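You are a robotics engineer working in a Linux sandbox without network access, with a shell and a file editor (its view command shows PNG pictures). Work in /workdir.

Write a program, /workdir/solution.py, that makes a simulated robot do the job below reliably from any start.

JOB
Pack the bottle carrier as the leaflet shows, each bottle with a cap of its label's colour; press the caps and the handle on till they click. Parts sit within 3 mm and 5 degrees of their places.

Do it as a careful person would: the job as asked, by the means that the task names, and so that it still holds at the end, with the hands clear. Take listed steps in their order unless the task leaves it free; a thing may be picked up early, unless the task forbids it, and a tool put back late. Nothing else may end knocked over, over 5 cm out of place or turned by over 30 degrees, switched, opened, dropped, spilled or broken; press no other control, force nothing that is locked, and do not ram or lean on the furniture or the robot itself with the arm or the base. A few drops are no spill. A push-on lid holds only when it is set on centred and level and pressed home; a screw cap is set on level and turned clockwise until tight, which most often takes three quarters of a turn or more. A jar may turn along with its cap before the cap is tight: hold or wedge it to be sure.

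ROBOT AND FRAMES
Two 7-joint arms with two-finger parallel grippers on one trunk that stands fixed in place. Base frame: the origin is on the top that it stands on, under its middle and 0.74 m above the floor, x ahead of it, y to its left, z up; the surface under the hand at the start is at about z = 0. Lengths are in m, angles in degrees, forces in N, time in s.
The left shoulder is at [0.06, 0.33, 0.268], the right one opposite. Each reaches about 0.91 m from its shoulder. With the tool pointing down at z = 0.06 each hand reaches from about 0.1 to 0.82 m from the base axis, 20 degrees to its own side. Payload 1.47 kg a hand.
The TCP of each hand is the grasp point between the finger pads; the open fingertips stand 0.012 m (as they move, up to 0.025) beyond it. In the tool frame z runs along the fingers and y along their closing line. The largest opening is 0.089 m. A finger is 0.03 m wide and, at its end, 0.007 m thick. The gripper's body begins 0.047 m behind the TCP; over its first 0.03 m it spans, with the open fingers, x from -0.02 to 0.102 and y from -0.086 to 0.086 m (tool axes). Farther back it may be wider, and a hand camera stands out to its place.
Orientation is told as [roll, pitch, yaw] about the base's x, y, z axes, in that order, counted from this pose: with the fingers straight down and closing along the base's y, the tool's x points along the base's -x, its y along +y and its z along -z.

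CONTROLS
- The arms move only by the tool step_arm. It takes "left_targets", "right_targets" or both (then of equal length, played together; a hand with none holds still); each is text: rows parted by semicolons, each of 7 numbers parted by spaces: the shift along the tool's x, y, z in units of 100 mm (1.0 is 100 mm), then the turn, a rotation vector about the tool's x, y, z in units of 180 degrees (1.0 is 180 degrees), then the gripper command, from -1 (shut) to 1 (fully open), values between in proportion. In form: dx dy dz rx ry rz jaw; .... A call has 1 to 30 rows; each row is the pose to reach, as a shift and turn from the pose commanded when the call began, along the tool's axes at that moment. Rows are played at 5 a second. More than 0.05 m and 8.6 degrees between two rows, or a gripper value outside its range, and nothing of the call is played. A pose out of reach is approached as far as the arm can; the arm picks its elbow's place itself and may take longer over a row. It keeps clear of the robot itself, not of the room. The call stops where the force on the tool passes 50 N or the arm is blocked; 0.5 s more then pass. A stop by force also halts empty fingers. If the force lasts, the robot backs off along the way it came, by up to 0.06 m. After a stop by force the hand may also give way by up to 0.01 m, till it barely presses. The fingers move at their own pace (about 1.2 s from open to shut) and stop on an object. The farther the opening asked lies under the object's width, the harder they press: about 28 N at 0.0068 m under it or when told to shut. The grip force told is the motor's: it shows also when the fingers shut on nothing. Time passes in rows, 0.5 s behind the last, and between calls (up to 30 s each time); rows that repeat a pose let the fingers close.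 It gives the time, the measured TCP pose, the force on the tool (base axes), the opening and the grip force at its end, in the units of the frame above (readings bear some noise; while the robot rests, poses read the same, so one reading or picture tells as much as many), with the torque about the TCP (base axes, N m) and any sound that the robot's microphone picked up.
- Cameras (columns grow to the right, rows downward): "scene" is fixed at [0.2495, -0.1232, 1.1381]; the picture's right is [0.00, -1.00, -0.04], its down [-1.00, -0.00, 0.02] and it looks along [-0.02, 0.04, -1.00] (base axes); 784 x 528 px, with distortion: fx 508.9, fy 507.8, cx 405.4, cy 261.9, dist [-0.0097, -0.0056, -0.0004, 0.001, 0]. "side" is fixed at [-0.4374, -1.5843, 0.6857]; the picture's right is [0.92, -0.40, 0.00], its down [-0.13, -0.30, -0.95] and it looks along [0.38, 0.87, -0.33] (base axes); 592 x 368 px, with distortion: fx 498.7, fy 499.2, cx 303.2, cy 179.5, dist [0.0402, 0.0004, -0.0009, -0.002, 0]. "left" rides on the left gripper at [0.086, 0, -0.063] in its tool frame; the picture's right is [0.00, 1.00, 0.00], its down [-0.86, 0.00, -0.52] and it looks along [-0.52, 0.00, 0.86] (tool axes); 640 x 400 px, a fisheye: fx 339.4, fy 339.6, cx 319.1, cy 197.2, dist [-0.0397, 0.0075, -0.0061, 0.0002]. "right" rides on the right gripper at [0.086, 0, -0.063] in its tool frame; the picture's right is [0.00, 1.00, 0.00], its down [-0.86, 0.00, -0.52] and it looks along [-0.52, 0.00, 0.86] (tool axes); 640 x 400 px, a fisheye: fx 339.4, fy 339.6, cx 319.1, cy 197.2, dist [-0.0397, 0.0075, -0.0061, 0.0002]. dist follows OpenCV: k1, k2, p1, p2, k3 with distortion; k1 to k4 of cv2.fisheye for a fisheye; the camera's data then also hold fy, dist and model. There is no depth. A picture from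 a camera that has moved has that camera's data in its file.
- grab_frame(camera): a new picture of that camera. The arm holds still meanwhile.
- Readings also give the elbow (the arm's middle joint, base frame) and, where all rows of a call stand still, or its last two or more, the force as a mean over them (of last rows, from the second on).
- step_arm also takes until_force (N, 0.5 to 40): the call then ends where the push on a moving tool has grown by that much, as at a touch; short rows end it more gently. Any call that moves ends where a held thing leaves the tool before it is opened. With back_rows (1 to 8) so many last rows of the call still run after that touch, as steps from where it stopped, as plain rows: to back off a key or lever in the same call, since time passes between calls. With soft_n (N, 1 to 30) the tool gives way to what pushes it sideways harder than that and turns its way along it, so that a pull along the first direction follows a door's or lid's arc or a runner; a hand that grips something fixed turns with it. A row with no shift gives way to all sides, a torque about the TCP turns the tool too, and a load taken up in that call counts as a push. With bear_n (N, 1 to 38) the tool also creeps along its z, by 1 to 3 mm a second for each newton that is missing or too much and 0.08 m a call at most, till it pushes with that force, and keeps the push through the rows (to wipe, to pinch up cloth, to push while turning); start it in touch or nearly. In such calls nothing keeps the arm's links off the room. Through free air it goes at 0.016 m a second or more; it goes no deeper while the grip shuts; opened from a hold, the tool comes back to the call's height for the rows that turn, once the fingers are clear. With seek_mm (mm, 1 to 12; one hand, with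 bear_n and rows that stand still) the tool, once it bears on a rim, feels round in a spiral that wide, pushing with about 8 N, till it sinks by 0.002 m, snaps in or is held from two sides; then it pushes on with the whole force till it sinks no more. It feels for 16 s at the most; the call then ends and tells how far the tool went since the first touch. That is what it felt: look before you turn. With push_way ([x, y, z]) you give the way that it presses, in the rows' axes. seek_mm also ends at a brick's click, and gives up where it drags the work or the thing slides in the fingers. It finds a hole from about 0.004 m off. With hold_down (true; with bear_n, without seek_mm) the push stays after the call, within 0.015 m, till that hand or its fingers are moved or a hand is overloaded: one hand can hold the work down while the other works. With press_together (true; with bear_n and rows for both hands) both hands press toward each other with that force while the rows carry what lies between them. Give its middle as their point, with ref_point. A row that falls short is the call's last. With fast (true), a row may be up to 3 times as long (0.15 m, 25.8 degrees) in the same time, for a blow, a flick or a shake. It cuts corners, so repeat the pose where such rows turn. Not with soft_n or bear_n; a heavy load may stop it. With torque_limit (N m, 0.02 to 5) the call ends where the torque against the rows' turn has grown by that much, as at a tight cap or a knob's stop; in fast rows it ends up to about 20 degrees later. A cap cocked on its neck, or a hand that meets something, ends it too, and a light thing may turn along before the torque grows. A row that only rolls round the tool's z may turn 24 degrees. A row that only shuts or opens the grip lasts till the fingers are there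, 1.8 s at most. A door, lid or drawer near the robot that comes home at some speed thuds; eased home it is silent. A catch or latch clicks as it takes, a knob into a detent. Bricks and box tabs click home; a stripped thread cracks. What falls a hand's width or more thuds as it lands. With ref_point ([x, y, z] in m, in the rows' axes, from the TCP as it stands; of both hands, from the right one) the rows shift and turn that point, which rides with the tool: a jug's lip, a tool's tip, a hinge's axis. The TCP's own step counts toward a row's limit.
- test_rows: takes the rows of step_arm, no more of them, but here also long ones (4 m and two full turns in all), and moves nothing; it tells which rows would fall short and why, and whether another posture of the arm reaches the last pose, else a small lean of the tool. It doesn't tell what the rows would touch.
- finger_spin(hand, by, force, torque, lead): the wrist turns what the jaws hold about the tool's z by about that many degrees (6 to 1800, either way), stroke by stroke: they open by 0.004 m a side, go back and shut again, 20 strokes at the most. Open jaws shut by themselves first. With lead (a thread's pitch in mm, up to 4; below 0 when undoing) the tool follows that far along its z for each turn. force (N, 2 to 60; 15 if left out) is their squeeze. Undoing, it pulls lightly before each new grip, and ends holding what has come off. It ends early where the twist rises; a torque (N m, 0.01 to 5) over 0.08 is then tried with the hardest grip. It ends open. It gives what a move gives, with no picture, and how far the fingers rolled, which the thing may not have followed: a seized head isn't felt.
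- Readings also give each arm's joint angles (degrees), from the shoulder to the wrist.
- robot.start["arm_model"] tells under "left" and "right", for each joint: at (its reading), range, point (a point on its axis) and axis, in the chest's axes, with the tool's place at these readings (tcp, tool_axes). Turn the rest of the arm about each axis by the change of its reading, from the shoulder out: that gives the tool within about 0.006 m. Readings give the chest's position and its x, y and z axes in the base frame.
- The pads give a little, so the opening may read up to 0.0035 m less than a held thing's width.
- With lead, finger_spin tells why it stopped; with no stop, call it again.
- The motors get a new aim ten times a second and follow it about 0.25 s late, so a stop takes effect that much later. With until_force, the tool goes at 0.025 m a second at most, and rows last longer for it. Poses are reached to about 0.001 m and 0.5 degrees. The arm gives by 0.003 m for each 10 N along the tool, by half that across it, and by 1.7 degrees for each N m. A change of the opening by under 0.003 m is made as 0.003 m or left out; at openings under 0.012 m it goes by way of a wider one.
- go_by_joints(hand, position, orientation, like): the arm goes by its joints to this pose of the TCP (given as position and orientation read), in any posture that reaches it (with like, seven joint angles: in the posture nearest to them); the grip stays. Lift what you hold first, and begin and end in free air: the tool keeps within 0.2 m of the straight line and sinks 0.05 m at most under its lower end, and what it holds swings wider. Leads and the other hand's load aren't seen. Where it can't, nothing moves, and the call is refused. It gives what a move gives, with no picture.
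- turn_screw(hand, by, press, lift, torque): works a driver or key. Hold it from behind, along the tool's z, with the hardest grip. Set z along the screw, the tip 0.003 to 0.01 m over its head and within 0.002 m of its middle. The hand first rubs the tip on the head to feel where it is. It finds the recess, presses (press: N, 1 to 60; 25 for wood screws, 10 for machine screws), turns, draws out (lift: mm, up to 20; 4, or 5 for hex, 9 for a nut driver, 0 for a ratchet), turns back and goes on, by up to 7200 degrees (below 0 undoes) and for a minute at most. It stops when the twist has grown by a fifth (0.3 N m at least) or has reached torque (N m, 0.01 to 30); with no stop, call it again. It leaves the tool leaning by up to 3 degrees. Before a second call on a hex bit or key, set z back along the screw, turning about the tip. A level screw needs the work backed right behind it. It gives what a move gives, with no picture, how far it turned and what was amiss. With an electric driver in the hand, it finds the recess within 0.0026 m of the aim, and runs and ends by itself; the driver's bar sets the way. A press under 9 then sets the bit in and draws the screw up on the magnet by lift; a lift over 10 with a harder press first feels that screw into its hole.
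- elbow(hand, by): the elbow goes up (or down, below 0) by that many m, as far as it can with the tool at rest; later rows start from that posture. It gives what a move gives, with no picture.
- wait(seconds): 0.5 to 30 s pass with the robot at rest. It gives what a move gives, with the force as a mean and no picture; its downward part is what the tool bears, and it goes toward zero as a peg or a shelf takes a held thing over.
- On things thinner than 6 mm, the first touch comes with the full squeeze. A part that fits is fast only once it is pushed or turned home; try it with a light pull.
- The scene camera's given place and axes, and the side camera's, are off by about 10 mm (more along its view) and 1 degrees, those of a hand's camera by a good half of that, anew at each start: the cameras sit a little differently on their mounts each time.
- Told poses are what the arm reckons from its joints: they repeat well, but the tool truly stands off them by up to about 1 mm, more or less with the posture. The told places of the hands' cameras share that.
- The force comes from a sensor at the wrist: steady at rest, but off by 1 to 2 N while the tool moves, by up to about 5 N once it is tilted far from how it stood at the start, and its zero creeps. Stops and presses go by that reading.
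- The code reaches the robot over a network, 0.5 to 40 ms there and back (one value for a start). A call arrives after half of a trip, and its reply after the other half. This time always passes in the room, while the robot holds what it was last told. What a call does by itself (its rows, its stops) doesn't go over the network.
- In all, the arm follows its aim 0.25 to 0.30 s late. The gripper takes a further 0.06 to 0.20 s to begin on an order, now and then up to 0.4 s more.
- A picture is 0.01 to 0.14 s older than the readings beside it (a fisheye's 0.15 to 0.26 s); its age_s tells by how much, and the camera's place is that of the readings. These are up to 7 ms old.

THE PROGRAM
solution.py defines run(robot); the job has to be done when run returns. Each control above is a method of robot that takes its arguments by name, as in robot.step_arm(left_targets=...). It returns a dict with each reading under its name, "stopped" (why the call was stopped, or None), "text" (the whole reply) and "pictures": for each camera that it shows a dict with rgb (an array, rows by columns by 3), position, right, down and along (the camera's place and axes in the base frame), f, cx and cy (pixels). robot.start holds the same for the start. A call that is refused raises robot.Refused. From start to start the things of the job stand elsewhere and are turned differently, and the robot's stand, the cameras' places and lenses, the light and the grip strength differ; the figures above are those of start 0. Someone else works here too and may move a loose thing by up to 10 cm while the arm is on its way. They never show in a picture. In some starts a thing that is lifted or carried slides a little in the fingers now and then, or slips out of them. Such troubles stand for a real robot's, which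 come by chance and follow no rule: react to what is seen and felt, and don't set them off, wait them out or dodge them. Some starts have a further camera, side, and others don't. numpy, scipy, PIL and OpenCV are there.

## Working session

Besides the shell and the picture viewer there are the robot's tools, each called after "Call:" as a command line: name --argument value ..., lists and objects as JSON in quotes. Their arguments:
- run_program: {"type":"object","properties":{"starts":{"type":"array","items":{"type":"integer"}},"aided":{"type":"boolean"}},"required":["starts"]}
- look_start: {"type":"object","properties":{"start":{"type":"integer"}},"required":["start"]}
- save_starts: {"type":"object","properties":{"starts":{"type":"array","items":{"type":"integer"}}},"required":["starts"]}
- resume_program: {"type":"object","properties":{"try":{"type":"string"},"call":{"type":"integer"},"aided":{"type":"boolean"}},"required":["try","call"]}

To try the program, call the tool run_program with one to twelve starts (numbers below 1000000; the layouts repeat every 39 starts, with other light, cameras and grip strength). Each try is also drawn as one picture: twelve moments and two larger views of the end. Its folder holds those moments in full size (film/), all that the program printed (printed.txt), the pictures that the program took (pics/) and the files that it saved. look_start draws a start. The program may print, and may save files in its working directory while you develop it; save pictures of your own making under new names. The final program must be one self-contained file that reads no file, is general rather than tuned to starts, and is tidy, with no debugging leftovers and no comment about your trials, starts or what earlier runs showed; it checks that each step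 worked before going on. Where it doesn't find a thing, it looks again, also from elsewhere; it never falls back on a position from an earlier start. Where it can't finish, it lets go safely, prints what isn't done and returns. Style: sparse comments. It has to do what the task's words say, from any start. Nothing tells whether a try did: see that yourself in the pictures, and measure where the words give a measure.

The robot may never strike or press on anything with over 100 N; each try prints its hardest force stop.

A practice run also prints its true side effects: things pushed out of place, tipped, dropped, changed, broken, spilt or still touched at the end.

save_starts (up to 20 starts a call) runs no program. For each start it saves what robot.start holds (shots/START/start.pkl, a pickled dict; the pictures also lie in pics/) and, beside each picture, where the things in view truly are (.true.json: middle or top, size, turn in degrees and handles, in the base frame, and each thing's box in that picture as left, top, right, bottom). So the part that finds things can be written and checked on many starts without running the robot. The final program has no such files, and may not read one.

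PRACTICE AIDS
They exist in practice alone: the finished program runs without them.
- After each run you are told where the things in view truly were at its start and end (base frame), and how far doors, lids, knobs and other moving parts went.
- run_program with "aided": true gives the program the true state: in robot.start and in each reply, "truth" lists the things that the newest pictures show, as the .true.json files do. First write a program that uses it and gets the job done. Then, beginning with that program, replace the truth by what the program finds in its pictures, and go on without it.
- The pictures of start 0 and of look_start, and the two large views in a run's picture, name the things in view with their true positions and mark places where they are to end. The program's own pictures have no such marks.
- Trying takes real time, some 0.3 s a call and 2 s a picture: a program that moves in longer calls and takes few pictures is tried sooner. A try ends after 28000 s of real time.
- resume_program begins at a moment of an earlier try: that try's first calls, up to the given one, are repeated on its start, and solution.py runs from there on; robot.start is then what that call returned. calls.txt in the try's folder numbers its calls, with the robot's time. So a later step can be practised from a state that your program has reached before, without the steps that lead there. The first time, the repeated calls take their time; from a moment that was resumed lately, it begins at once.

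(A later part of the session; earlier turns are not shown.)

```bash
cd /workdir && cat src/f_reach.py src/g_arm.py
```

```text
# ---------------------------------------------------------------- room for the arms

FLIP = turn(EX, 180)
SHOULDER = {"left": np.array([0.06, 0.33, 0.268]), "right": np.array([0.06, -0.33, 0.268])}
OVER = 0.2  # what is carried passes this high
PITCHES = (0, -10, 10, -20, 20, -30, 30, 40)
Grip = collections.namedtuple("Grip", "along low width opening")  # low: how far down a part the fingertips go
GRIP = {"long": Grip(0.039, 0.038, 0.005, 0.022), "short": Grip(0.025, 0.04, 0.005, 0.022),
        "bottle": Grip(0, 0.1045, 0.019, 0.036), "cap": Grip(0, 0.004, 0.024, 0.038),
        "handle": Grip(0.028, 0.003, 0.024, 0.038)}


def fixtures(hand):
    """The robot's mast and the feet of its arms, as that hand meets them."""
    found = [Thing("mast", parts=[Rod(0.053, (0, 0.08), None), Box((-0.12, 0.072), both(0.031), (0.08, 0.1), None)]),
             Thing("pole", T=shift(z=0.1) @ turn(EY, -22), parts=[Rod(0.02, (0, 0.6), None)])]
    for side, p in SHOULDER.items():
        foot = [Rod(0.065, (0, 0.015), None), Rod(0.05, (0, 0.17), None), Box((-0.1, 0), both(0.03), (0, 0.05), None),
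                Rod(0.055 if side == hand else 0.11, (0.17, 0.33), None)]
        found.append(Thing("foot", T=shift(*p[:2]), parts=foot))
    return found


@functools.lru_cache
def hand_shape(gap):
    """The room that a hand takes, with its way back along the tool."""
    end, half = tip(gap) + 0.0024, gap / 2
    spans = [(both(0.015), (s * half, s * (half + wide)), end - back)
             for s in (-1, 1) for wide, back in ((0.007, 0), (0.0135, 0.012))]
    spans += [(both(0.012), both(half + 0.025), end - 0.036), (both(0.008), both(half + 0.05), end - 0.046),
              (both(0.025), both(0.05), -0.044), (both(0.038), both(0.05), -0.075),
              ((-0.057, 0), both(0.017), -0.078), ((0.069, 0.108), both(0.018), -0.046),
              ((0, 0.1), both(0.018), -0.07), (both(0.045), both(0.05), -0.14)]
    return [Box(x, y, (z, -0.3), None) for x, y, z in spans]


def grip_on(kind, pitch):
    """The tool's pose in the frame of the thing that it takes."""
    grip, a = GRIP[kind], np.radians(pitch)
    up = grip.low + 0.008 * np.cos(a) + (0.008 if kind == "bottle" else 0.015) * abs(np.sin(a))
    return shift(grip.along, 0, up) @ FLIP @ turn(EY, pitch) @ shift(z=0.008 - tip(grip.width))


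def copies(kind, T):
    """The poses in which a thing at T looks the same."""
    return [T @ turn(EZ, a) for a in range(0, 360, 15 if kind in ("bottle", "cap") else 180)]


def bearing(hand, T):
    """A tool pose as radius, azimuth and height about the shoulder, the wrist's turn and the tool's pitch."""
    d = T[:2, 3] - SHOULDER[hand][:2]
    azimuth, yaw = np.degrees([np.arctan2(d[1], d[0]), np.arctan2(T[0, 1], -T[1, 1])])
    pitch = np.degrees(np.arctan2(T[2, 0], -T[2, 2]))
    return np.array([np.hypot(*d), azimuth, T[2, 3], (yaw - azimuth + 180) % 360 - 180, pitch])


def at_bearing(hand, r, azimuth, z, wrist=0.0, pitch=0.0):
    return shift(*SHOULDER[hand][:2]) @ turn(EZ, azimuth) @ planar(r, 0, wrist, z) @ FLIP @ turn(EY, pitch)


def limbs(hand, T):
    """About where the wrist and the raised elbow are, from the shoulder."""
    behind = T[:3, 3] - 0.247 * T[:3, 2] - SHOULDER[hand]
    out = unit(behind * (1, 1, 0))
    wrist = behind - 0.076 * unit(out - T[:3, 2] * (out @ T[:3, 2]))
    d = np.linalg.norm(wrist)
    rise = np.arctan2(wrist[2], wrist @ out) + np.arccos(np.clip((d * d - 0.0346) / (0.5954 * d), -1, 1))
    return wrist, 0.298 * (np.cos(rise) * out + np.sin(rise) * EZ)


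def strain(hand, T):
    """How awkward a pose is for an arm: from 0, and infinite out of reach."""
    r, azimuth, _, wrist, _ = bearing(hand, T)
    span = np.linalg.norm(limbs(hand, T)[0])
    if not 0.108 < span < 0.643 or abs(wrist) > 165 or abs(azimuth) > 135 or r < 0.095:
        return np.inf
    return (0.5 * (wrist / 120) ** 2 + 4 * ramp(abs(wrist), 125, 165) + 1.5 * ramp(span, 0.18, 0.108)
            + 1.5 * ramp(span, 0.59, 0.643) + ramp(abs(azimuth), 90, 135))


def cheapest(options, extra):
    """Yields (cost, option) from the cheapest on; extra gives a further cost that is slow to work out."""
    heap = [(cost, i, False, option) for i, (cost, option) in enumerate(options) if np.isfinite(cost)]
    heapq.heapify(heap)
    while heap:
        cost, i, whole, option = heapq.heappop(heap)
        if whole:
            yield cost, option
        elif np.isfinite(cost := cost + extra(option)):
            heapq.heappush(heap, (cost, i, True, option))


class Room:
    """What one arm has to keep clear of."""

    def __init__(self, hand, things, wall):
        self.hand, self.wall = hand, wall
        self.cloud = np.concatenate([apply(t.T, t.cloud) for t in things + fixtures(hand)])

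    def free(self, poses, gap, load=None):
        """The least clearance of the hand and its load over these poses."""
        lo, hi = np.min(poses, 0)[:3, 3], np.max(poses, 0)[:3, 3]
        cloud = self.cloud[((self.cloud > lo - (0.22, 0.22, 0.16)) & (self.cloud < hi + (0.22, 0.22, 0.4))).all(1)]
        least = 0.03
        for T in poses:
            arm = SHOULDER[self.hand] + limbs(self.hand, T)
            corners = apply(T, [(0.108, 0, -0.046), (0.015, 0, 0.025), (-0.015, 0, 0.025)])
            least = min(least, clearance(hand_shape(round(gap, 3)), T, cloud), corners[:, 2].min() + 0.004,
                        -apply(inv(self.wall), np.r_[arm, [corners[0], T[:3, 3]]])[:, 1].max() - 0.06)
            if load:
                least = min(least, clearance(load.parts, T @ load.T, cloud))
        return least

    def visits(self, ways, gap):
        """Yields (cost, way) for the straight ways (pose above, pose at the work) that the hand can go."""
        def risk(way):
            straight = np.allclose(unit(way[1][:3, 3] - way[0][:3, 3]), way[1][:3, 2], atol=0.02)
            room = self.free([blend(*way, s) for s in ((1,) if straight else (1, 0.85, 0.7, 0.5, 0.25, 0))], gap)
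            return np.inf if room < 0.001 else 4 * ramp(room, 0.006, 0.001) + ramp(room, 0.02, 0.006)

        return cheapest([(max(strain(self.hand, T) for T in way), way) for way in ways], risk)


def way_to_take(T, lift):
    """Along the tool, from where a thing would be lifted by that much."""
    return T @ shift(z=lift / T[2, 2]), T


def way_to_put(T, lift):
    return shift(z=lift) @ T, T


# ---------------------------------------------------------------- moving an arm

class Trouble(Exception):
    """A step did not go as planned."""


class Arm:
    def __init__(self, robot, hand):
        self.robot, self.hand, self.reply = robot, hand, robot.start
        self.aim, self.opening = self.pose, self.gap
        self.mount = Guess(np.eye(4), (0.004, 0.004, 0.009, 0.5, 0.5, 0.5))
        self.load = None
        self.way = None
        self.parked = False
        self.snaps = 0
        self.wrist_sense = np.sign(robot.start["arm_model"][hand]["axis"][6][2])

    @property
    def pose(self):
        return read_pose(self.reply, self.hand)

    @property
    def gap(self):
        return self.reply[self.hand + "_finger_gap"]

    @property
    def wrench(self):
        return np.r_[self.reply[self.hand + "_wrist_force"], self.reply[self.hand + "_wrist_torque"]]

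    @property
    def bearing(self):
        """Where the tool is aimed, with the wrist's turn counted on the side that its joint is on."""
        b = bearing(self.hand, self.aim)
        joint = self.wrist_sense * self.reply[self.hand + "_joint angles"][6]
        b[3] += 360 * np.round((joint - b[3]) / 360)
        return b

    def call(self, control, **arguments):
        try:
            return getattr(self.robot, control)(**arguments)
        except self.robot.Refused as refusal:
            raise Trouble(f"{control} was refused: {refusal}")

    def rows(self, path):
        jaw = np.clip(self.opening / 0.0444 - 1, -1, 1)
        moves = [to_vec(inv(self.aim) @ T) for T in path]
        text = "; ".join(" ".join(f"{x:.5f}" for x in (*v[:3] * 10, *v[3:] / np.pi, jaw)) for v in moves)
        return {self.hand + "_targets": text}

    def play(self, path, **options):
        """Runs along the poses; tells whether a touch ended it."""
        self.parked = False
        for first in range(0, len(path), 30):
            part = path[first:first + 30]
            self.reply = self.call("step_arm", **self.rows(part), **options)
            self.snaps += any(sound in str(self.reply.get("heard")) for sound in ("snap", "click"))
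            stopped = self.reply["stopped"]
            if stopped and "row's line" in stopped:
                ends = [self.aim] + part
                line = [blend(A, B, s) for A, B in zip(ends, ends[1:]) for s in np.linspace(0, 1, 81)]
                self.aim = min(line, key=lambda T, p=self.pose[:3, 3]: np.linalg.norm(T[:3, 3] - p))
                return True
            if stopped:
                self.aim = self.pose
                raise Trouble(f"the {self.hand} arm stopped: {stopped}")
            self.aim = part[-1]
        return False

    def line(self, T, step=0.04, **options):
        far, turned = apart(self.aim, T)
        n = int(max(1, np.ceil(far / step), np.ceil(turned / 7.5)))
        return self.play([blend(self.aim, T, (i + 1) / n) for i in range(n)], **options)

    def arrive(self):
        """In free air the hand has to be where it is aimed."""
        wanted = self.aim
        for _ in range(2):
            far, turned = apart(self.pose, wanted)
            if far < 0.003 and turned < 1.5:
                return
            self.aim = self.pose
            self.line(wanted)
        if apart(self.pose, wanted)[0] > 0.003 or apart(self.pose, wanted)[1] > 1.5:
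            self.aim = self.pose
            raise Trouble(f"the {self.hand} hand fell short")

    def move(self, T):
        self.line(T)
        self.arrive()

    def feel(self, T, force, step=0.04):
        """Turns to T where it is, then goes there gently; tells whether it touched on the way."""
        turned = pose(self.aim[:3, 3], T[:3, :3])
        if apart(self.aim, turned)[1] > 0.3:
            self.line(turned)
        self.aim = turned
        return self.line(T, step, until_force=force)

    def lower(self, T):
        if self.feel(T, 6):
            raise Trouble(f"the {self.hand} hand met something on its way down")
        self.arrive()

    def grip(self, opening):
        self.opening = opening
        self.play([self.aim])

    def look(self):
        self.reply = self.call("wait", seconds=0.5)  # a picture is older than its readings
        picture = self.call("grab_frame", camera=self.hand)["pictures"][self.hand]
        self.shot = Shot(picture, self.mount, self.hand, self.pose, self.gap)
        return self.shot

    def preview(self, T):
        """The camera as it would stand with the tool at T."""
        shot = copy.copy(self.shot)
        shot.base, shot.gap, shot.error = T, self.gap, Guess(np.eye(4), (0,) * 6)
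        return shot

    def holds(self, kind):
        return abs(self.gap - GRIP[kind].width + 0.001) < 0.003

    def can_play(self, path):
        keep = np.unique(np.linspace(len(path) - 1, 0, min(len(path), 30)).round().astype(int))
        return "fall short" not in self.call("test_rows", **self.rows([path[i] for i in keep]))["text"]

    def route(self, T, room, start=None):
        """Poses that lead round the shoulder to T, clear of everything; None if there is no such way."""
        a, b = self.bearing if start is None else bearing(self.hand, start), bearing(self.hand, T)
        plans = [[a, b]] if min(a[0], b[0]) > 0.26 or np.abs(a - b)[[1, 3]].max() < 15 else []
        for far, high in ((0.7, 0), (0.5, 0), (0.6, 0.33), (0.4, 0), (0.45, 0.4), (0.3, 0), (0.3, 0.42)):
            via = [np.r_[np.clip(p[0], 0.28, far), p[1], max(a[2], b[2], high), p[3:]] for p in (a, b)]
            plans.append([a, *via, b])
        ends = [room.free([at_bearing(self.hand, *p)], self.gap, self.load) for p in (a, b)]
        for knots in plans:
            path = []
            for p, q in zip(knots, knots[1:]):
                d = np.abs(q - p)
                length = np.linalg.norm([d[0], np.radians(d[1]) * max(p[0], q[0]), d[2]])
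                n = int(np.ceil(max(length / 0.04, np.hypot((q - p)[[1, 3]].sum(), d[4]) / 7.5, d[3] / 12)))
                path += [at_bearing(self.hand, *(p + (q - p) * (i + 1) / n)) for i in range(n)]
            path = path[:-1] + [T]
            spans = [np.linalg.norm(limbs(self.hand, P)[0]) for P in path]
            if max(spans) <= max(0.643, spans[0]) and room.free(path, self.gap, self.load) >= min(0.015, 0.8 * min(ends)):
                return path
        return None

    def travel(self, T, room):
        path = self.route(T, room)
        if path is None:
            raise Trouble(f"the {self.hand} hand has no clear way")
        self.play(path)
        self.arrive()
        self.raise_elbow()

    def raise_elbow(self):
        best = SHOULDER[self.hand] + limbs(self.hand, self.aim)[1]
        if np.linalg.norm(self.reply[self.hand + "_elbow"] - best) > 0.1 and best[2] > self.reply[self.hand + "_elbow"][2]:
            self.reply = self.call("elbow", hand=self.hand, by=float(best[2] - self.reply[self.hand + "_elbow"][2]))

    def back_out(self):
        """Leaves the work by the way it came."""
        if self.way:
            (top, low), self.way = self.way, None
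            rise = top[2, 3] - self.aim[2, 3]
            if rise > 0.002:
                self.move(shift(*(top - low)[:3, 3] * rise / (top - low)[2, 3]) @ self.aim)
```

```bash
cd /workdir && cat src/h_world.py src/i_survey.py src/z_dev.py
```

```text
# ---------------------------------------------------------------- what is where

class World:
    def __init__(self):
        self.things = []
        self.packed = []
        self.slots = list(RACK)
        self.due = {("leaflet", None): 1, ("carrier", None): 1, ("rack", None): 1,
                    **{(kind, colour): 2 for kind in ("bottle", "cap") for colour in COLOURS}, ("handle", None): 1}

    def all(self, kind, colour=None):
        return [t for t in self.things if (t.kind, t.colour) == (kind, colour)]

    def one(self, kind):
        if not self.all(kind):
            raise Trouble(f"the {kind} is not to be seen")
        return self.all(kind)[0]

    def model(self, kind, colour):
        thing = Thing(kind, colour, parts=rack_shape(self.slots) if kind == "rack" else None)
        thing.packed = self.packed if kind == "carrier" else []
        return thing

    def dividers(self):
        return [Thing(kind, T=rack.T @ shift(0, y, FLOOR)) for rack in self.all("rack") for kind, y in self.slots]

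    def around(self, shot, load=None, but=None):
        """Everything that may hide a thing in this picture."""
        hand = [fingers_in(shot)] + ([load] if load else []) if shot.hand else []
        return hand + [part for t in self.things if t is not but for part in [t] + t.contents]

    def room(self, hand, but=None):
        things = [part for t in self.things if t.kind != "rack" for part in [t] + t.contents] + self.dividers()
        things += [Thing("rack", T=rack.T, parts=rack_shape()) for rack in self.all("rack")]
        things = [t for t in things if not but or t.kind != but.kind or apart(t.T, but.T)[0] > 0.015]
        walls = [leaflet.T @ inv(LEAN) @ shift(y=0.22) for leaflet in self.all("leaflet")]
        return Room(hand, things, walls[0] if walls else shift(y=9))

    def follow(self, shot, thing, load=None):
        """Brings a known thing's place up to date; tells whether it is there."""
        others, trial = self.around(shot, load, thing), thing.at(thing.T)
        if not settle(shot, trial, others) or (thing.colour and trial.merit < 0.35):
            near = thing.cloud[:, :2].max() + 0.045
            found = find(shot, thing, others, lambda P: np.linalg.norm(P[:, :2] - thing.T[:2, 3], axis=1) < near)
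            if not found:
                return False
            trial = found[0]
        self.put(thing, trial.T)
        return True

    @staticmethod
    def put(thing, T):
        if thing.kind == "carrier":
            T = min(copies("carrier", T), key=lambda C: apart(C, thing.T)[1])
        thing.place.T = T

    def see(self, shot, load=None):
        """Follows the things in plain view, forgets those that are gone, and looks for those that are missing."""
        eye, confirmed = shot.camera[:3, 3], []
        for thing in list(self.things):
            seen, bare, _ = sight_of(shot, thing, self.around(shot, load, thing))
            if thing.kind == "leaflet" or not shot.hand or seen < 0.35 or np.linalg.norm(thing.T[:3, 3] - eye) > 0.6:
                continue
            if self.follow(shot, thing, load):
                confirmed.append(thing)
            elif bare > 0.65 and seen > 0.6:
                self.forget(thing)
        table = table_in(shot)
        for (kind, colour), due in self.due.items():
            missing = due - len(self.all(kind, colour))
            if missing > 0:
                reach = 0.62 if shot.hand and kind != "leaflet" else 9
                for thing in find(shot, self.model(kind, colour), self.around(shot, load),
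                                  lambda P: table(P) & (np.linalg.norm(P - eye, axis=1) < reach), missing):
                    confirmed.append(self.add(thing))
        return confirmed

    def add(self, thing):
        if thing.kind == "carrier" and self.packed:
            T, thing = thing.T, self.last_carrier
            self.put(thing, T)
        self.things.append(thing)
        return thing

    def forget(self, thing):
        if thing in self.things:
            self.things.remove(thing)
        if thing.kind == "carrier":
            self.last_carrier = thing


# ---------------------------------------------------------------- looking round

def seat_camera(shot):
    """Finds how a hand's camera sits from the outline of the fingers."""
    tried = []
    for offset in [side + z * EZ for z in (0, 0.014, -0.012) for side in [0 * EZ, *0.007 * circle(6)]]:
        shot.mount.T = shift(*offset)
        tried.append((fit([(shot, fingers_in(shot), [])], [shot.mount], (20, 10, 5, 2.5))[0][0], shot.mount.T))
        if tried[-1][0] > 0.75:
            break
    shot.mount.T = max(tried, key=lambda t: t[0])[1]


def viewpoints(point, height):
    """Tool poses from whose camera, at that height, the point is in plain view; each with its pitch."""
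    for yaw, pitch in itertools.product(range(0, 360, 20), (0, 20, 35)):
        R = (turn(EZ, yaw) @ FLIP @ turn(EY, pitch))[:3, :3]
        ray = R @ (-0.34, 0, 0.94)
        yield pose(point + ray * (height - point[2]) / ray[2] - R @ LENS[:3, 3], R), pitch


def colour_order(shot, leaflet, others):
    """The colours of the leaflet's view from above, left to right; None unless they are plain to see."""
    sheet = leaflet.at(leaflet.T)
    if not settle(shot, sheet, others):
        return None
    spots = np.array([[(x, y, 0) + 0.005 * d for y in (0.026, 0.07) for d in circle(4)] for x in (0.077, 0.107, 0.137)])
    uv = shot.project(apply(sheet.T, spots))
    votes = np.array([(sample(shot.looks[colour], uv) * shot.inside(uv)).mean(1) for colour in COLOURS])
    order = tuple(COLOURS[i] for i in votes.argmax(0))
    return order if len(set(order)) == 3 and votes.max(0).min() > 0.7 else None


class Survey:
    """The two arms and what they know of the table."""

    def __init__(self, robot):
        self.robot, self.world = robot, World()
        self.arms = {hand: Arm(robot, hand) for hand in HANDS}
        self.order = None
        self.checked = []

    def look(self, arm):
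        shot = arm.look()
        self.checked += self.world.see(shot, arm.load)
        for leaflet in self.world.all("leaflet"):
            self.order = self.order or colour_order(shot, leaflet, [fingers_in(shot)])
        return shot

    def look_from_above(self):
        picture = self.arms["left"].call("grab_frame", camera="scene")["pictures"]["scene"]
        self.world.see(Shot(picture, Guess(np.eye(4), (0,) * 6)))

    def park(self, arm):
        if arm.parked:
            return
        arm.back_out()
        room, side = self.world.room(arm.hand), np.sign(SHOULDER[arm.hand][1])
        for azimuth in (70, 45, 95, 20, 0, -20):
            T = at_bearing(arm.hand, 0.4, side * azimuth, 0.36, 0, arm.bearing[4] if arm.load else 0)
            if room.free([T], arm.gap, arm.load) >= 0.03 and arm.route(T, room):
                arm.travel(T, room)
                break
        arm.parked = True

    def make_room_for(self, arm):
        for other in self.arms.values():
            if other is not arm:
                self.park(other)

    def view(self, point, height, hands=HANDS, wrist=None):
        """Takes a hand's camera to where it sees the point; gives the picture, or None."""
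        rooms = {hand: self.world.room(hand) for hand in hands}
        options = [(strain(hand, T) + pitch / 25 + 0.5 * self.arms[hand].parked
                    + (0 if wrist is None else abs(bearing(hand, T)[3] - wrist) / 15), (self.arms[hand], T))
                   for hand in hands for T, pitch in viewpoints(point, height)]
        clear = cheapest(options, lambda o: 0 if rooms[o[0].hand].free([o[1]], o[0].gap, o[0].load) > 0.02 else np.inf)
        for _, (arm, T) in itertools.islice(clear, 4):
            self.make_room_for(arm)
            path = arm.route(T, rooms[arm.hand])
            if path and arm.can_play(path):
                arm.travel(T, rooms[arm.hand])
                return self.look(arm)
        return None

    def calibrate(self, arm):
        """Refines how the camera sits, from pictures of the carrier and the fingers taken from several sides."""
        shots = []
        for wrist, height, opening in 2 * ((-100, 0.36, 0.0888), (-30, 0.29, 0.0888), (40, 0.36, 0.03), (110, 0.29, 0.06)):
            carrier, arm.opening = self.need("carrier")[0], opening
            before, self.checked = carrier.T, [t for t in self.checked if t is not carrier]
            shot = self.view(apply(carrier.T, (0, 0, 0.05)), height, [arm.hand], wrist)
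            if apart(carrier.T, before)[0] > 0.015:
                shots = []
            if shot and carrier in self.checked:
                shots.append(shot)
            if len(shots) == 4:
                break
        if len(shots) > 1:
            views = [(shot, carrier, self.world.around(shot, but=carrier)) for shot in shots]
            views += [(shot, fingers_in(shot), []) for shot in shots]
            free = [arm.mount, resting(carrier, up=0.0007)]
            fit(views, free, (12, 7, 4))
            fit(views, free + [shot.error for shot in shots], (3, 2.5))
            carrier.place.T = planar(*carrier.T[:2, 3], yaw_of(carrier.T))

    def need(self, kind, colour=None):
        """The things of a kind; searches the table while none is known."""
        world = self.world
        if not world.all(kind, colour):
            for arm in self.arms.values():
                self.park(arm)
            self.look_from_above()
        for r, azimuth, hand in itertools.product((0.3, 0.62), (-45, 10, 65, -100), HANDS):
            if not world.all(kind, colour):
                point = at_bearing(hand, r, azimuth * np.sign(SHOULDER[hand][1]), 0)[:3, 3]
                self.view(point, 0.42, [hand])
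        if not world.all(kind, colour):
            raise Trouble(f"no {Thing(kind, colour)} was found")
        return world.all(kind, colour)

    def prepare(self):
        for arm in self.arms.values():
            seat_camera(arm.look())
            self.look(arm)
        self.look_from_above()
        for arm in self.arms.values():
            self.park(arm)
        self.look_from_above()
        self.need("leaflet")
        for arm in self.arms.values():
            self.calibrate(arm)
            for thing in list(self.world.things):
                nearest = min(HANDS, key=lambda hand: bearing(hand, thing.T)[0])
                if nearest == arm.hand and thing not in self.checked and thing.kind != "leaflet":
                    self.view(thing.T[:3, 3], 0.42)
        leaflet = self.world.one("leaflet")
        if not self.order:
            self.view(apply(leaflet.T, (0.1, 0.05, 0)), 0.4)
        carrier = self.need("carrier")[0]
        carrier.place.T = max(copies("carrier", carrier.T), key=lambda T: T[:3, 0] @ leaflet.T[:3, 0])


# ---- development only
import pickle, time, traceback, os
np.set_printoptions(suppress=True, precision=2, linewidth=220)
DEV = dict(n=0, t=0, job=None, pics=0, cpu=time.process_time())
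def pv(T): v = to_vec(T); return np.r_[v[:3] * 1e3, np.degrees(v[3:])].round(2)
_print = print
def say(*a): _print(f"[{DEV['n']} t{DEV['t']:.0f} p{DEV['pics']}]", *a, file=open('log.txt', 'a'), flush=True)
def print(*a, **k): say('!!', *a); _print(*[str(x)[:130] for x in a])
_call = Arm.call
def call(self, control, **k):
    r = _call(self, control, **k); DEV['n'] += 1; DEV['t'] = r.get('time', DEV['t'])
    if r.get('heard'): say('   heard', r['heard'])
    if control == 'test_rows' and 'short' in r['text']: say('   test_rows', r['text'][:150])
    if control == 'elbow': say('   elbow', self.hand, k['by'], r[self.hand + '_elbow'])
    if control == 'grab_frame': DEV['pics'] += 1; DEV['pic'] = r['pictures'][k['camera']]
    return r
Arm.call = call
_look = Arm.look
def look(self):
    s = _look(self); j = DEV['job']; s.n = DEV['pics']; w = j.world
    ok, jpg = cv2.imencode('.png', DEV['pic']['rgb'][..., ::-1])
    pickle.dump(dict(pic={**DEV['pic'], 'rgb': None}, png=jpg, hand=self.hand, tool=s.base, gap=s.gap, mount=self.mount.T, slots=list(w.slots), due=dict(w.due),
                     things=[(t.kind, t.colour, t.T) for t in w.things], packed=[(t.kind, t.colour, t.T) for t in w.packed],
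                     load=self.load and (self.load.kind, self.load.colour, self.load.T)), open(f"s{s.n:03d}.pkl", 'wb'))
    return s
Arm.look = look
def wrap(cls, name, show):
    f = getattr(cls, name) if cls else globals()[name]
    def g(*a, **k):
        r = f(*a, **k); m = show(r, *a)
        if m: say(name, *m)
        return r
    setattr(cls, name, g) if cls else globals().__setitem__(name, g)
def brief(t): return f"{(t.colour or '')[:1]}{t.kind[:3]}({t.T[0,3]*1e3:.0f},{t.T[1,3]*1e3:.0f})"
_see = World.see
def see(self, shot, load=None):
    old = {id(t): (t, t.T) for t in self.things}; r = _see(self, shot, load)
    m = ['+' + brief(t) for t in self.things if id(t) not in old] + ['-' + brief(t) for t, _ in old.values() if t not in self.things]
    m += ['~' + brief(t) + '%.0f' % (1e3 * apart(t.T, T)[0]) for t, T in old.values() if apart(t.T, T)[0] > 0.008]
    if m: say('see', shot.hand, *m)
    return r
World.see = see
wrap(Survey, 'calibrate', lambda r, s, arm: (arm.hand, pv(arm.mount.T), pv(s.world.one('carrier').T)))
wrap(Survey, 'prepare', lambda r, s: (s.order, *[brief(t) for t in s.world.things]))
wrap(Job, 'go_over', lambda r, s, step: ('=====', str(step), r[0].hand, brief(r[1]), bearing(r[0].hand, r[0].way[1])))
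wrap(Job, 'check_load', lambda r, s, arm, shot: r is not None and (round(r, 2), pv(arm.load.T @ FLIP), arm.gap))
wrap(Job, 'go_to_seat', lambda r, s, arm, step: (bearing(arm.hand, arm.aim),))
wrap(None, 'measure', lambda r, shot, thing, *a: (str(thing), pv(inv(thing.T) @ r)))
def note(self, what, x, arm, seat=None, point=None, free=None):
    if seat is None: return say('  ', what, round(x * 1e3, 1))
    w = arm.wrench - (0 if free is None else free); R = seat[:3, :3]
    say('  ', what, round(x * 1e3, 1), 'at', (apply(inv(seat) @ arm.pose @ arm.load.T, point) - point) * 1e3, 'rot', pv(inv(seat) @ arm.pose @ arm.load.T)[3:], 'F', w[:3] @ R, 'M', w[3:] @ R)
Job.note = note
wrap(Arm, 'grip', lambda r, s, o: (o, s.gap, s.reply[s.hand + '_finger_force']))
def plain(t): return t and (t.kind, t.colour, t.T, t.hand)
def dump(j, i):
    w = j.world
    st = dict(i=i, order=j.order, slots=w.slots, due=w.due, things=[plain(t) for t in w.things], packed=[plain(t) for t in w.packed],
              arms={h: {**{k: v for k, v in vars(a).items() if k not in ('robot', 'mount', 'load', 'reply', 'shot')}, 'reply': {k: v for k, v in a.reply.items() if k not in ('pictures',)}, 'mount': a.mount.T, 'load': plain(a.load)} for h, a in j.arms.items()})
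    pickle.dump(st, open(f"state{DEV['n']}.pkl", 'wb'))
def restore(j, st):
    w = j.world; j.order = st['order']; w.slots = st['slots']; w.due = st['due']
    w.packed += [Thing(k, c, T) for k, c, T, _ in st['packed']]; w.things = [w.model(k, c).at(T) for k, c, T, _ in st['things']]
    for h, a in j.arms.items():
        d = dict(st['arms'][h]); a.mount.T = d.pop('mount'); l = d.pop('load'); a.load = l and Thing(l[0], l[1], l[2], hand=h); vars(a).update(d)
_pack = Job.pack
def pack(self, step, *a):
    dump(self, 0); say('pack', str(step)); return _pack(self, step, *a)
Job.pack = pack
STATE = None
_prepare = Survey.prepare
def prepare(self):
    if STATE is None: return _prepare(self)
    import base64; restore(self, pickle.loads(base64.b64decode(STATE)))
Survey.prepare = prepare
_init = Survey.__init__
def init(self, robot):
    if STATE is not None:
        import base64; st = pickle.loads(base64.b64decode(STATE))
        robot.start = {**st['arms']['left']['reply'], **robot.start, 'arm_model': {h: {'axis': [[0, 0, 1]] * 7} for h in HANDS}}
    _init(self, robot); DEV['job'] = self
Survey.__init__ = init
_run = run
def run(robot):
    try: _run(robot)
    except Exception as e: say(traceback.format_exc()); _print('CRASH', repr(e)[:150])
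    say('end cpu', round(time.process_time() - DEV['cpu']))
```

```bash
cd /workdir && cat src/j_job.py
```

```text
# ---------------------------------------------------------------- the job

CAP_SEAT, HANDLE_SEAT = 0.1024, 0.1677
ENTRY = {"long": RIM - FLOOR, "short": RIM - FLOOR, "bottle": RIM - FLOOR, "cap": 0.125 - CAP_SEAT,
         "handle": PEG - HANDLE_SEAT}  # how far above its seat a part first meets the carrier
LET_GO = {"long": 0.032, "short": 0.005}
NEAR_TRIES = 0.001 * np.array([(-1.2, 0), (-2.2, 0), (-1.7, 0.8), (-1.7, -0.8), (-4, 0), (-6, 0), (-8.5, 0)])
FAR_TRIES = 0.001 * np.array([(1.3, 0), (1.3, 1), (1.3, -1), (2.6, 0), (4, 0), (5.4, 0), (6.8, 0), (8.2, 0)])
SPIRAL = np.r_[[0 * EZ], 0.001 * circle(4), 0.002 * circle(8)]


def steps_for(order):
    """Each part with its seat in the carrier's frame, in the leaflet's order."""
    cells = [(colour, shift(CELL_X * (i - 1), y, FLOOR)) for i, colour in enumerate(order) for y in both(CELL_Y)]
    return ([Thing("long", T=shift(z=FLOOR))] + [Thing("short", T=planar(x, 0, 90, FLOOR)) for x in both(CELL_Y)]
            + [Thing("bottle", colour, T) for colour, T in cells]
            + [Thing("cap", colour, T @ shift(z=CAP_SEAT)) for colour, T in cells]
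            + [Thing("handle", T=shift(z=HANDLE_SEAT))])


def measure(shot, thing, others, side, degrees):
    """The place of a thing in a close picture, which has to show it about where it is expected."""
    trial = thing.at(thing.T)
    share, length = fit([(shot, trial, others)], [resting(trial, side, degrees, 0.0006, 0.05)], (10, 5, 2.5))[0]
    if share < 0.3 or length < 15:
        raise Trouble(f"the {thing} is not where it was")
    return trial.T


class Job(Survey):
    def ways_to_put(self, room, kind, seat, G):
        low = shift(z=LET_GO.get(kind, 0)) @ seat
        ways = [way_to_put(F @ G, OVER - low[2, 3]) for F in copies(kind, low)]
        return room.visits(ways, GRIP[kind].width + 0.008)

    def choose_grip(self, things, step):
        """Yields an arm, a thing, the pitch and the way to take it so that it can be put in its seat."""
        kind, seat, ways = step.kind, self.world.one("carrier").T @ step.T, {}
        room = functools.cache(self.world.room)

        @functools.cache
        def putting(hand, pitch):
            return next(self.ways_to_put(room(hand), kind, seat, grip_on(kind, pitch)), (np.inf,))[0]

        def taking(option):
            hand, thing, pitch = option
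            if not np.isfinite(putting(hand, pitch)):
                return np.inf
            G, lift = grip_on(kind, pitch), OVER - thing.T[2, 3]
            found = room(hand, thing).visits([way_to_take(F @ G, lift) for F in copies(kind, thing.T)], GRIP[kind].opening)
            cost, first = next(found, (np.inf, None))
            ways[option] = itertools.chain([first], (way for _, way in itertools.islice(found, 1)))
            return cost + putting(hand, pitch)

        options = [(abs(pitch) / 20 + 0.3 * self.arms[hand].parked, (hand, thing, pitch))
                   for hand in HANDS for thing in things for pitch in PITCHES]
        for _, option in cheapest(options, taking):
            for way in ways[option]:
                yield self.arms[option[0]], option[1], option[2], way

    def supply(self, step):
        if step.kind in HALF:
            self.need("rack")
            return [t for t in self.world.dividers() if t.kind == step.kind]
        return self.need(step.kind, step.colour)

    def go_over(self, step):
        """Brings a hand over a part for this step; gives the arm, the part and the tool's pose on it."""
        world = self.world
        for _ in range(4):
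            self.need("carrier")
            for arm, thing, pitch, way in itertools.islice(self.choose_grip(self.supply(step), step), 16):
                self.make_room_for(arm)
                room, arm.opening = world.room(arm.hand), GRIP[step.kind].opening
                path = arm.route(way[0], room)
                if path and arm.can_play(path + [way[1]]):
                    break
            else:
                raise Trouble(f"no hand can take the {step}")
            arm.travel(way[0], room)
            before, self.checked = thing.T, []
            G = inv(before) @ way[1]
            self.look(arm)
            source = world.one("rack") if step.kind in HALF else thing
            if source not in self.checked:
                world.forget(source)
                continue
            thing = min(self.supply(step), key=lambda t: apart(t.T, before)[0])
            grasp = min((F @ G for F in copies(step.kind, thing.T)), key=lambda T: apart(T, way[1])[1])
            way = way_to_take(grasp, OVER - thing.T[2, 3])
            if apart(thing.T, before)[0] < 0.02 and next(world.room(arm.hand, thing).visits([way], arm.opening), None):
                arm.way = way
                return arm, thing.at(grasp @ inv(grip_on(step.kind, pitch))), grip_on(step.kind, pitch), source
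        raise Trouble(f"the {step} was not found where it was looked for")

    def take(self, step):
        world, kind = self.world, step.kind
        arm, thing, G, source = self.go_over(step)
        arm.move(arm.way[0])
        arm.lower(thing.T @ G @ shift(z=-0.04))
        shot = arm.look()
        others = world.around(shot, but=source)
        if kind in HALF:
            others += [t for t in world.dividers() if apart(t.T, thing.T)[0] > 0.02]
            others.append(Thing("rack", T=source.T, parts=rack_shape()))
        T = measure(shot, thing, others, 0.003, 2 * (kind not in ("bottle", "cap")))
        arm.move(T @ G @ shift(z=-0.025))
        arm.lower(T @ G)
        arm.grip(0)
        if not arm.holds(kind):
            arm.grip(GRIP[kind].opening)
            raise Trouble(f"the fingers did not close on the {step}")
        held = inv(G) @ from_vec(to_vec(G @ inv(arm.pose) @ T) * (1, 0, 1, 0, 1, 0))
        arm.load, arm.taken_from = Thing(kind, step.colour, held, hand=arm.hand), T
        try:
            arm.back_out()
        finally:
            self.check_grip(arm)
        if kind in HALF:
            world.slots.remove(min(world.slots, key=lambda slot: abs(slot[1] - apply(inv(source.T), T[:3, 3])[1])))
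            world.things[world.things.index(source)] = world.model("rack", None).at(source.T)
        else:
            world.forget(source)
        world.due[source.kind, source.colour] -= kind not in HALF
        return arm

    def check_grip(self, arm):
        if not arm.holds(arm.load.kind):
            load, arm.load = arm.load, None
            raise Trouble(f"the {load} left the fingers")

    def check_load(self, arm, shot):
        """Measures how the part lies in the fingers, where it may have slid down."""
        self.check_grip(arm)
        load, tried = arm.load, []
        if load.kind in HALF:
            return
        for x, z in ((0, 0), (0, -0.005), (0, -0.01), (0.004, 0), (-0.004, 0), (-0.008, 0), (0.004, -0.005)):
            trial = load.at(load.T)
            trial.place.expect((0.003, 0.0004, 0.003, 0.3, 2, 0.1), shift(GRIP[load.kind].along, 0, GRIP[load.kind].low + 0.01))
            trial.place.T = load.T @ shift(x, 0, z)
            share, _ = fit([(shot, trial, self.world.around(shot))], [trial.place], (8, 4, 2.5))[0]
            tried.append((share - 2 * apart(trial.T, load.T)[0], trial))
        share, best = max(tried, key=lambda t: t[0])
        if share > 0.3:
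            arm.load = best
        return share  # dev

    def lookouts(self, arm, room, T):
        """Poses near T from which the hand's camera has the carrier in view past the load, the best first."""
        carrier, ahead = self.world.one("carrier"), np.cross(EZ, T[:3, 1])

        def worth(P):
            shot = arm.preview(P)
            others = self.world.around(shot, arm.load, carrier)
            seen = min(sight_of(shot, carrier, others)[0], len(outline_of(shot, carrier, others)[0]) / 400, 0.6)
            clear = np.isfinite(strain(arm.hand, P)) and room.free([P], arm.gap, arm.load) > 0.015
            return seen * clear - apart(P, T)[0]

        offsets = itertools.product((0, -0.04, -0.08, -0.12, 0.04), both(0.075) if arm.load.kind == "handle" else [0], (0, 0.04))
        return sorted((shift(*(x * ahead + y * T[:3, 1] + z * EZ)) @ T for x, y, z in offsets), key=worth, reverse=True)

    def go_to_seat(self, arm, step):
        """Brings the part close over its seat; gives the seat as the hand's camera measures it there."""
        world, kind = self.world, step.kind
        for _ in range(4):
            carrier = self.need("carrier")[0]
            room, before = world.room(arm.hand), carrier.T
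            self.make_room_for(arm)
            for _, way in itertools.islice(self.ways_to_put(room, kind, before @ step.T, inv(arm.load.T)), 6):
                spot = self.lookouts(arm, room, way[0])[0]
                path = arm.route(spot, room)
                if path and arm.can_play(path + [*way]):
                    break
            else:
                raise Trouble(f"the {step} cannot be brought to its seat")
            arm.travel(spot, room)
            local = min(copies(kind, step.T), key=lambda F: apart(before @ F, way[1] @ arm.load.T)[1])
            shot = arm.look()
            self.check_load(arm, shot)
            if not world.follow(shot, carrier, arm.load):
                world.forget(carrier)
            elif apart(carrier.T, before)[0] < 0.012:
                break
        else:
            raise Trouble("the carrier was not found where it was looked for")
        over = shift(z=ENTRY[kind] + (0.014 if kind in ("bottle", "handle") else 0.022)) @ carrier.T @ local @ inv(arm.load.T)
        arm.move(pose((*over[:2, 3], arm.aim[2, 3]), over[:3, :3]))
        arm.way = way
        arm.lower(over)
        shot = arm.look()
        self.check_load(arm, shot)
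        C = measure(shot, carrier, world.around(shot, arm.load, carrier), 0.0012, 0.4)
        carrier.place.T = planar(*C[:2, 3], yaw_of(C))
        if kind == "cap":
            bottle = Thing("bottle", step.colour, C @ local @ shift(z=-CAP_SEAT))
            bottle.parts = bottle.parts[-1:]
            return measure(shot, bottle, [fingers_in(shot), arm.load], 0.0015, 0) @ shift(z=CAP_SEAT)
        return C @ local

    def height(self, arm, seat, point=(0, 0, 0)):
        """How far a point of the load is above the level of its seat."""
        return apply(inv(seat) @ arm.pose @ arm.load.T, point)[2]

    def aim_load(self, arm, L, point):
        """Brings the load to the pose L, till that point of it is as near sideways as the arm gets."""
        T = L @ inv(arm.load.T)
        for _ in range(3):
            arm.line(T)
            miss = apply(inv(L) @ arm.pose @ arm.load.T, point) - point
            if abs(miss[1]) < 0.0003:
                break
            T = shift(*L[:3, 1] * -miss[1]) @ T

    def gauge_on_rim(self, arm, seat):
        """Rests each end of a divider on the rim beside its groove, which shows how it hangs in the fingers."""
        kind, lows = arm.load.kind, []
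        rim, held, span = seat @ shift(0, 0.02 if kind == "long" else 0.006, ENTRY[kind]), inv(arm.load.T), HALF[kind] - 0.009
        up = self.height(arm, rim)
        arm.line(rim @ shift(z=up) @ held)
        for end in (-1, 1):
            arm.line(rim @ shift(end * 0.009, 0, up) @ held)
            free = arm.wrench  # dev
            if not arm.feel(rim @ shift(end * 0.009, 0, -0.014) @ held, 2, 0.002):
                raise Trouble(f"the {arm.load} did not meet the rim")
            self.note("rim", end * 0.001, arm, seat, end * span * EX, free)  # dev
            lows.append(self.height(arm, rim, end * span * EX))
            up = self.height(arm, rim) + 0.007
            arm.line(rim @ shift(end * 0.009, 0, up) @ held)
        arm.line(rim @ shift(z=up) @ held)
        pads = shift(GRIP[kind].along, 0, GRIP[kind].low + 0.01)
        slope = (lows[1] - lows[0]) / (2 * span)
        sunk = np.mean(lows) + slope * GRIP[kind].along
        arm.load.place.T = arm.load.T @ pads @ shift(z=-sunk) @ turn(EY, np.degrees(slope)) @ inv(pads)

    def slot_in(self, arm, seat):
        """Sets one corner of a divider in its groove, then the other, and lowers it."""
        self.gauge_on_rim(arm, seat)
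        kind, held = arm.load.kind, inv(arm.load.T)
        near, rim = HALF[kind] * EX, ENTRY[kind]
        tilt = np.degrees(0.0035 / HALF[kind])

        def corner_at(x, y, z, pitch, yaw=0.0):
            return seat @ shift(HALF[kind] + x, y, rim + z) @ turn(EZ, yaw) @ turn(EY, pitch) @ shift(-HALF[kind])

        def sinks(depth):
            free = arm.wrench
            arm.line(shift(z=-depth) @ arm.aim)
            self.note("peck", depth, arm, seat, near * (1 if depth < 0.0062 else -1), free)  # dev
            met = (arm.wrench - free)[2] > 1.8 or (arm.wrench - free)[3:] @ seat[:3, 1] > 0.16
            if met:
                arm.line(shift(z=depth) @ arm.aim)
            return not met

        for x, y in NEAR_TRIES:
            self.aim_load(arm, corner_at(x, y, 0.002, tilt), near)
            if sinks(0.006):
                break
        else:
            raise Trouble(f"the {arm.load} did not find its groove")
        y = apply(inv(seat) @ arm.pose @ arm.load.T, near)[1]
        for x, side in FAR_TRIES + (x, 0):
            yaw = np.degrees((y - side) / 2 / HALF[kind])
            arm.line(corner_at(x, y, -0.004, tilt, yaw) @ held)
            if sinks(0.0065):
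                break
        else:
            raise Trouble(f"the {arm.load} did not find its second groove")
        arm.line(corner_at(x - 0.0004, y, -0.009, 0, yaw) @ held)
        low = corner_at(x - 0.0004, y, LET_GO[kind] - rim, 0, yaw) @ held
        for wide in (0.0012, 0.0018, 0.0025, 0.0025):
            touched = arm.feel(low, 4, 0.003)
            self.note("down", wide, arm, seat, 0 * EX)  # dev
            if not touched or arm.pose[2, 3] < low[2, 3] + 0.004:
                return
            pressed = pose((*low[:2, 3], arm.pose[2, 3] - 0.004), low[:3, :3])
            arm.play([shift(*wide * d) @ pressed for d in circle(10)] + [pressed])
            self.note("wig", wide, arm, seat, 0 * EX)  # dev
        raise Trouble(f"the {arm.load} sticks")

    def push_in(self, arm, seat, tries):
        """Feels for the opening, and lowers the part till it rests within reach of its seat."""
        kind, held = arm.load.kind, inv(arm.load.T)
        for offset in SPIRAL[:tries]:
            here = shift(*offset) @ seat
            arm.line(shift(z=ENTRY[kind] + 0.003) @ here @ held)
            free = arm.wrench  # dev
            if not arm.feel(shift(z=ENTRY[kind] - 0.007) @ here @ held, 3.5, 0.0015):
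                arm.feel(shift(z=-0.003) @ here @ held, 5, 0.004)
            self.note("push", offset[0], arm, seat, 0 * EX, free)  # dev
            if self.height(arm, seat) < ENTRY[kind] / 2:
                return
            arm.line(pose((*arm.aim[:2, 3], (shift(z=ENTRY[kind] + 0.003) @ here @ held)[2, 3]), arm.aim[:3, :3]))
        raise Trouble(f"the {arm.load} did not go in")

    def note(self, *a):
        pass

    def let_go(self, arm):
        arm.grip(GRIP[arm.load.kind].width + 0.008)
        arm.load = None
        arm.back_out()

    def press(self, arm, point, force):
        """Presses on a point of the carrier's frame with the fingertips; gives how far above it they stopped."""
        world = self.world
        at, room = apply(world.one("carrier").T, point), world.room(arm.hand)
        arm.opening, ways = 0.0, []
        for yaw, pitch in itertools.product(range(0, 360, 15), (0, -15, 15, 30)):
            T = planar(*at[:2], yaw, at[2] + 0.006) @ FLIP @ turn(EY, pitch) @ shift(-0.013 * np.sign(-pitch), 0, -tip(0))
            ways.append(way_to_put(T, OVER - at[2] + 0.01))
        for _, way in itertools.islice(room.visits(ways, 0.0), 6):
            path = arm.route(way[0], room)
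            if path and arm.can_play(path + [way[1]]):
                break
        else:
            raise Trouble("the fingertips cannot get there")
        arm.travel(way[0], room)
        arm.grip(0)
        arm.way = way
        arm.feel(way[1], force, 0.01) or arm.feel(shift(z=-0.012 - 0.0007 * force) @ way[1], force, 0.0015)
        height = arm.pose[2, 3] - way[1][2, 3] + 0.006
        arm.back_out()
        return height

    def pack(self, step, attempt):
        kind = step.kind
        arm = next((arm for arm in self.arms.values() if arm.load), None) or self.take(step)
        seat = self.go_to_seat(arm, step)
        snaps = arm.snaps
        self.slot_in(arm, seat) if kind in HALF else self.push_in(arm, seat, 13 if attempt else 5)
        if kind in ("cap", "handle") and arm.snaps == snaps:
            arm.feel(shift(z=-0.014) @ arm.aim, 17, 0.001)
        self.world.packed.append(step)
        self.let_go(arm)
        if kind in HALF:
            self.note("height", self.press(arm, apply(step.T, (0.012, 0, HEIGHT[kind])), 8), arm)
        elif kind != "bottle" and arm.snaps == snaps:
            self.note("height", self.press(arm, apply(step.T, (0, 0, HEIGHT[kind])), 38), arm)

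    def work(self):
        self.prepare()
        for step in steps_for(self.order or COLOURS)[len(self.world.packed):]:
            for attempt in range(5):
                try:
                    self.pack(step, attempt)
                    break
                except Trouble as trouble:
                    print(f"{step}: {trouble}")
                    for arm in self.arms.values():
                        arm.back_out()
            else:
                return
        for arm in self.arms.values():
            self.park(arm)


def run(robot):
    Job(robot).work()
```

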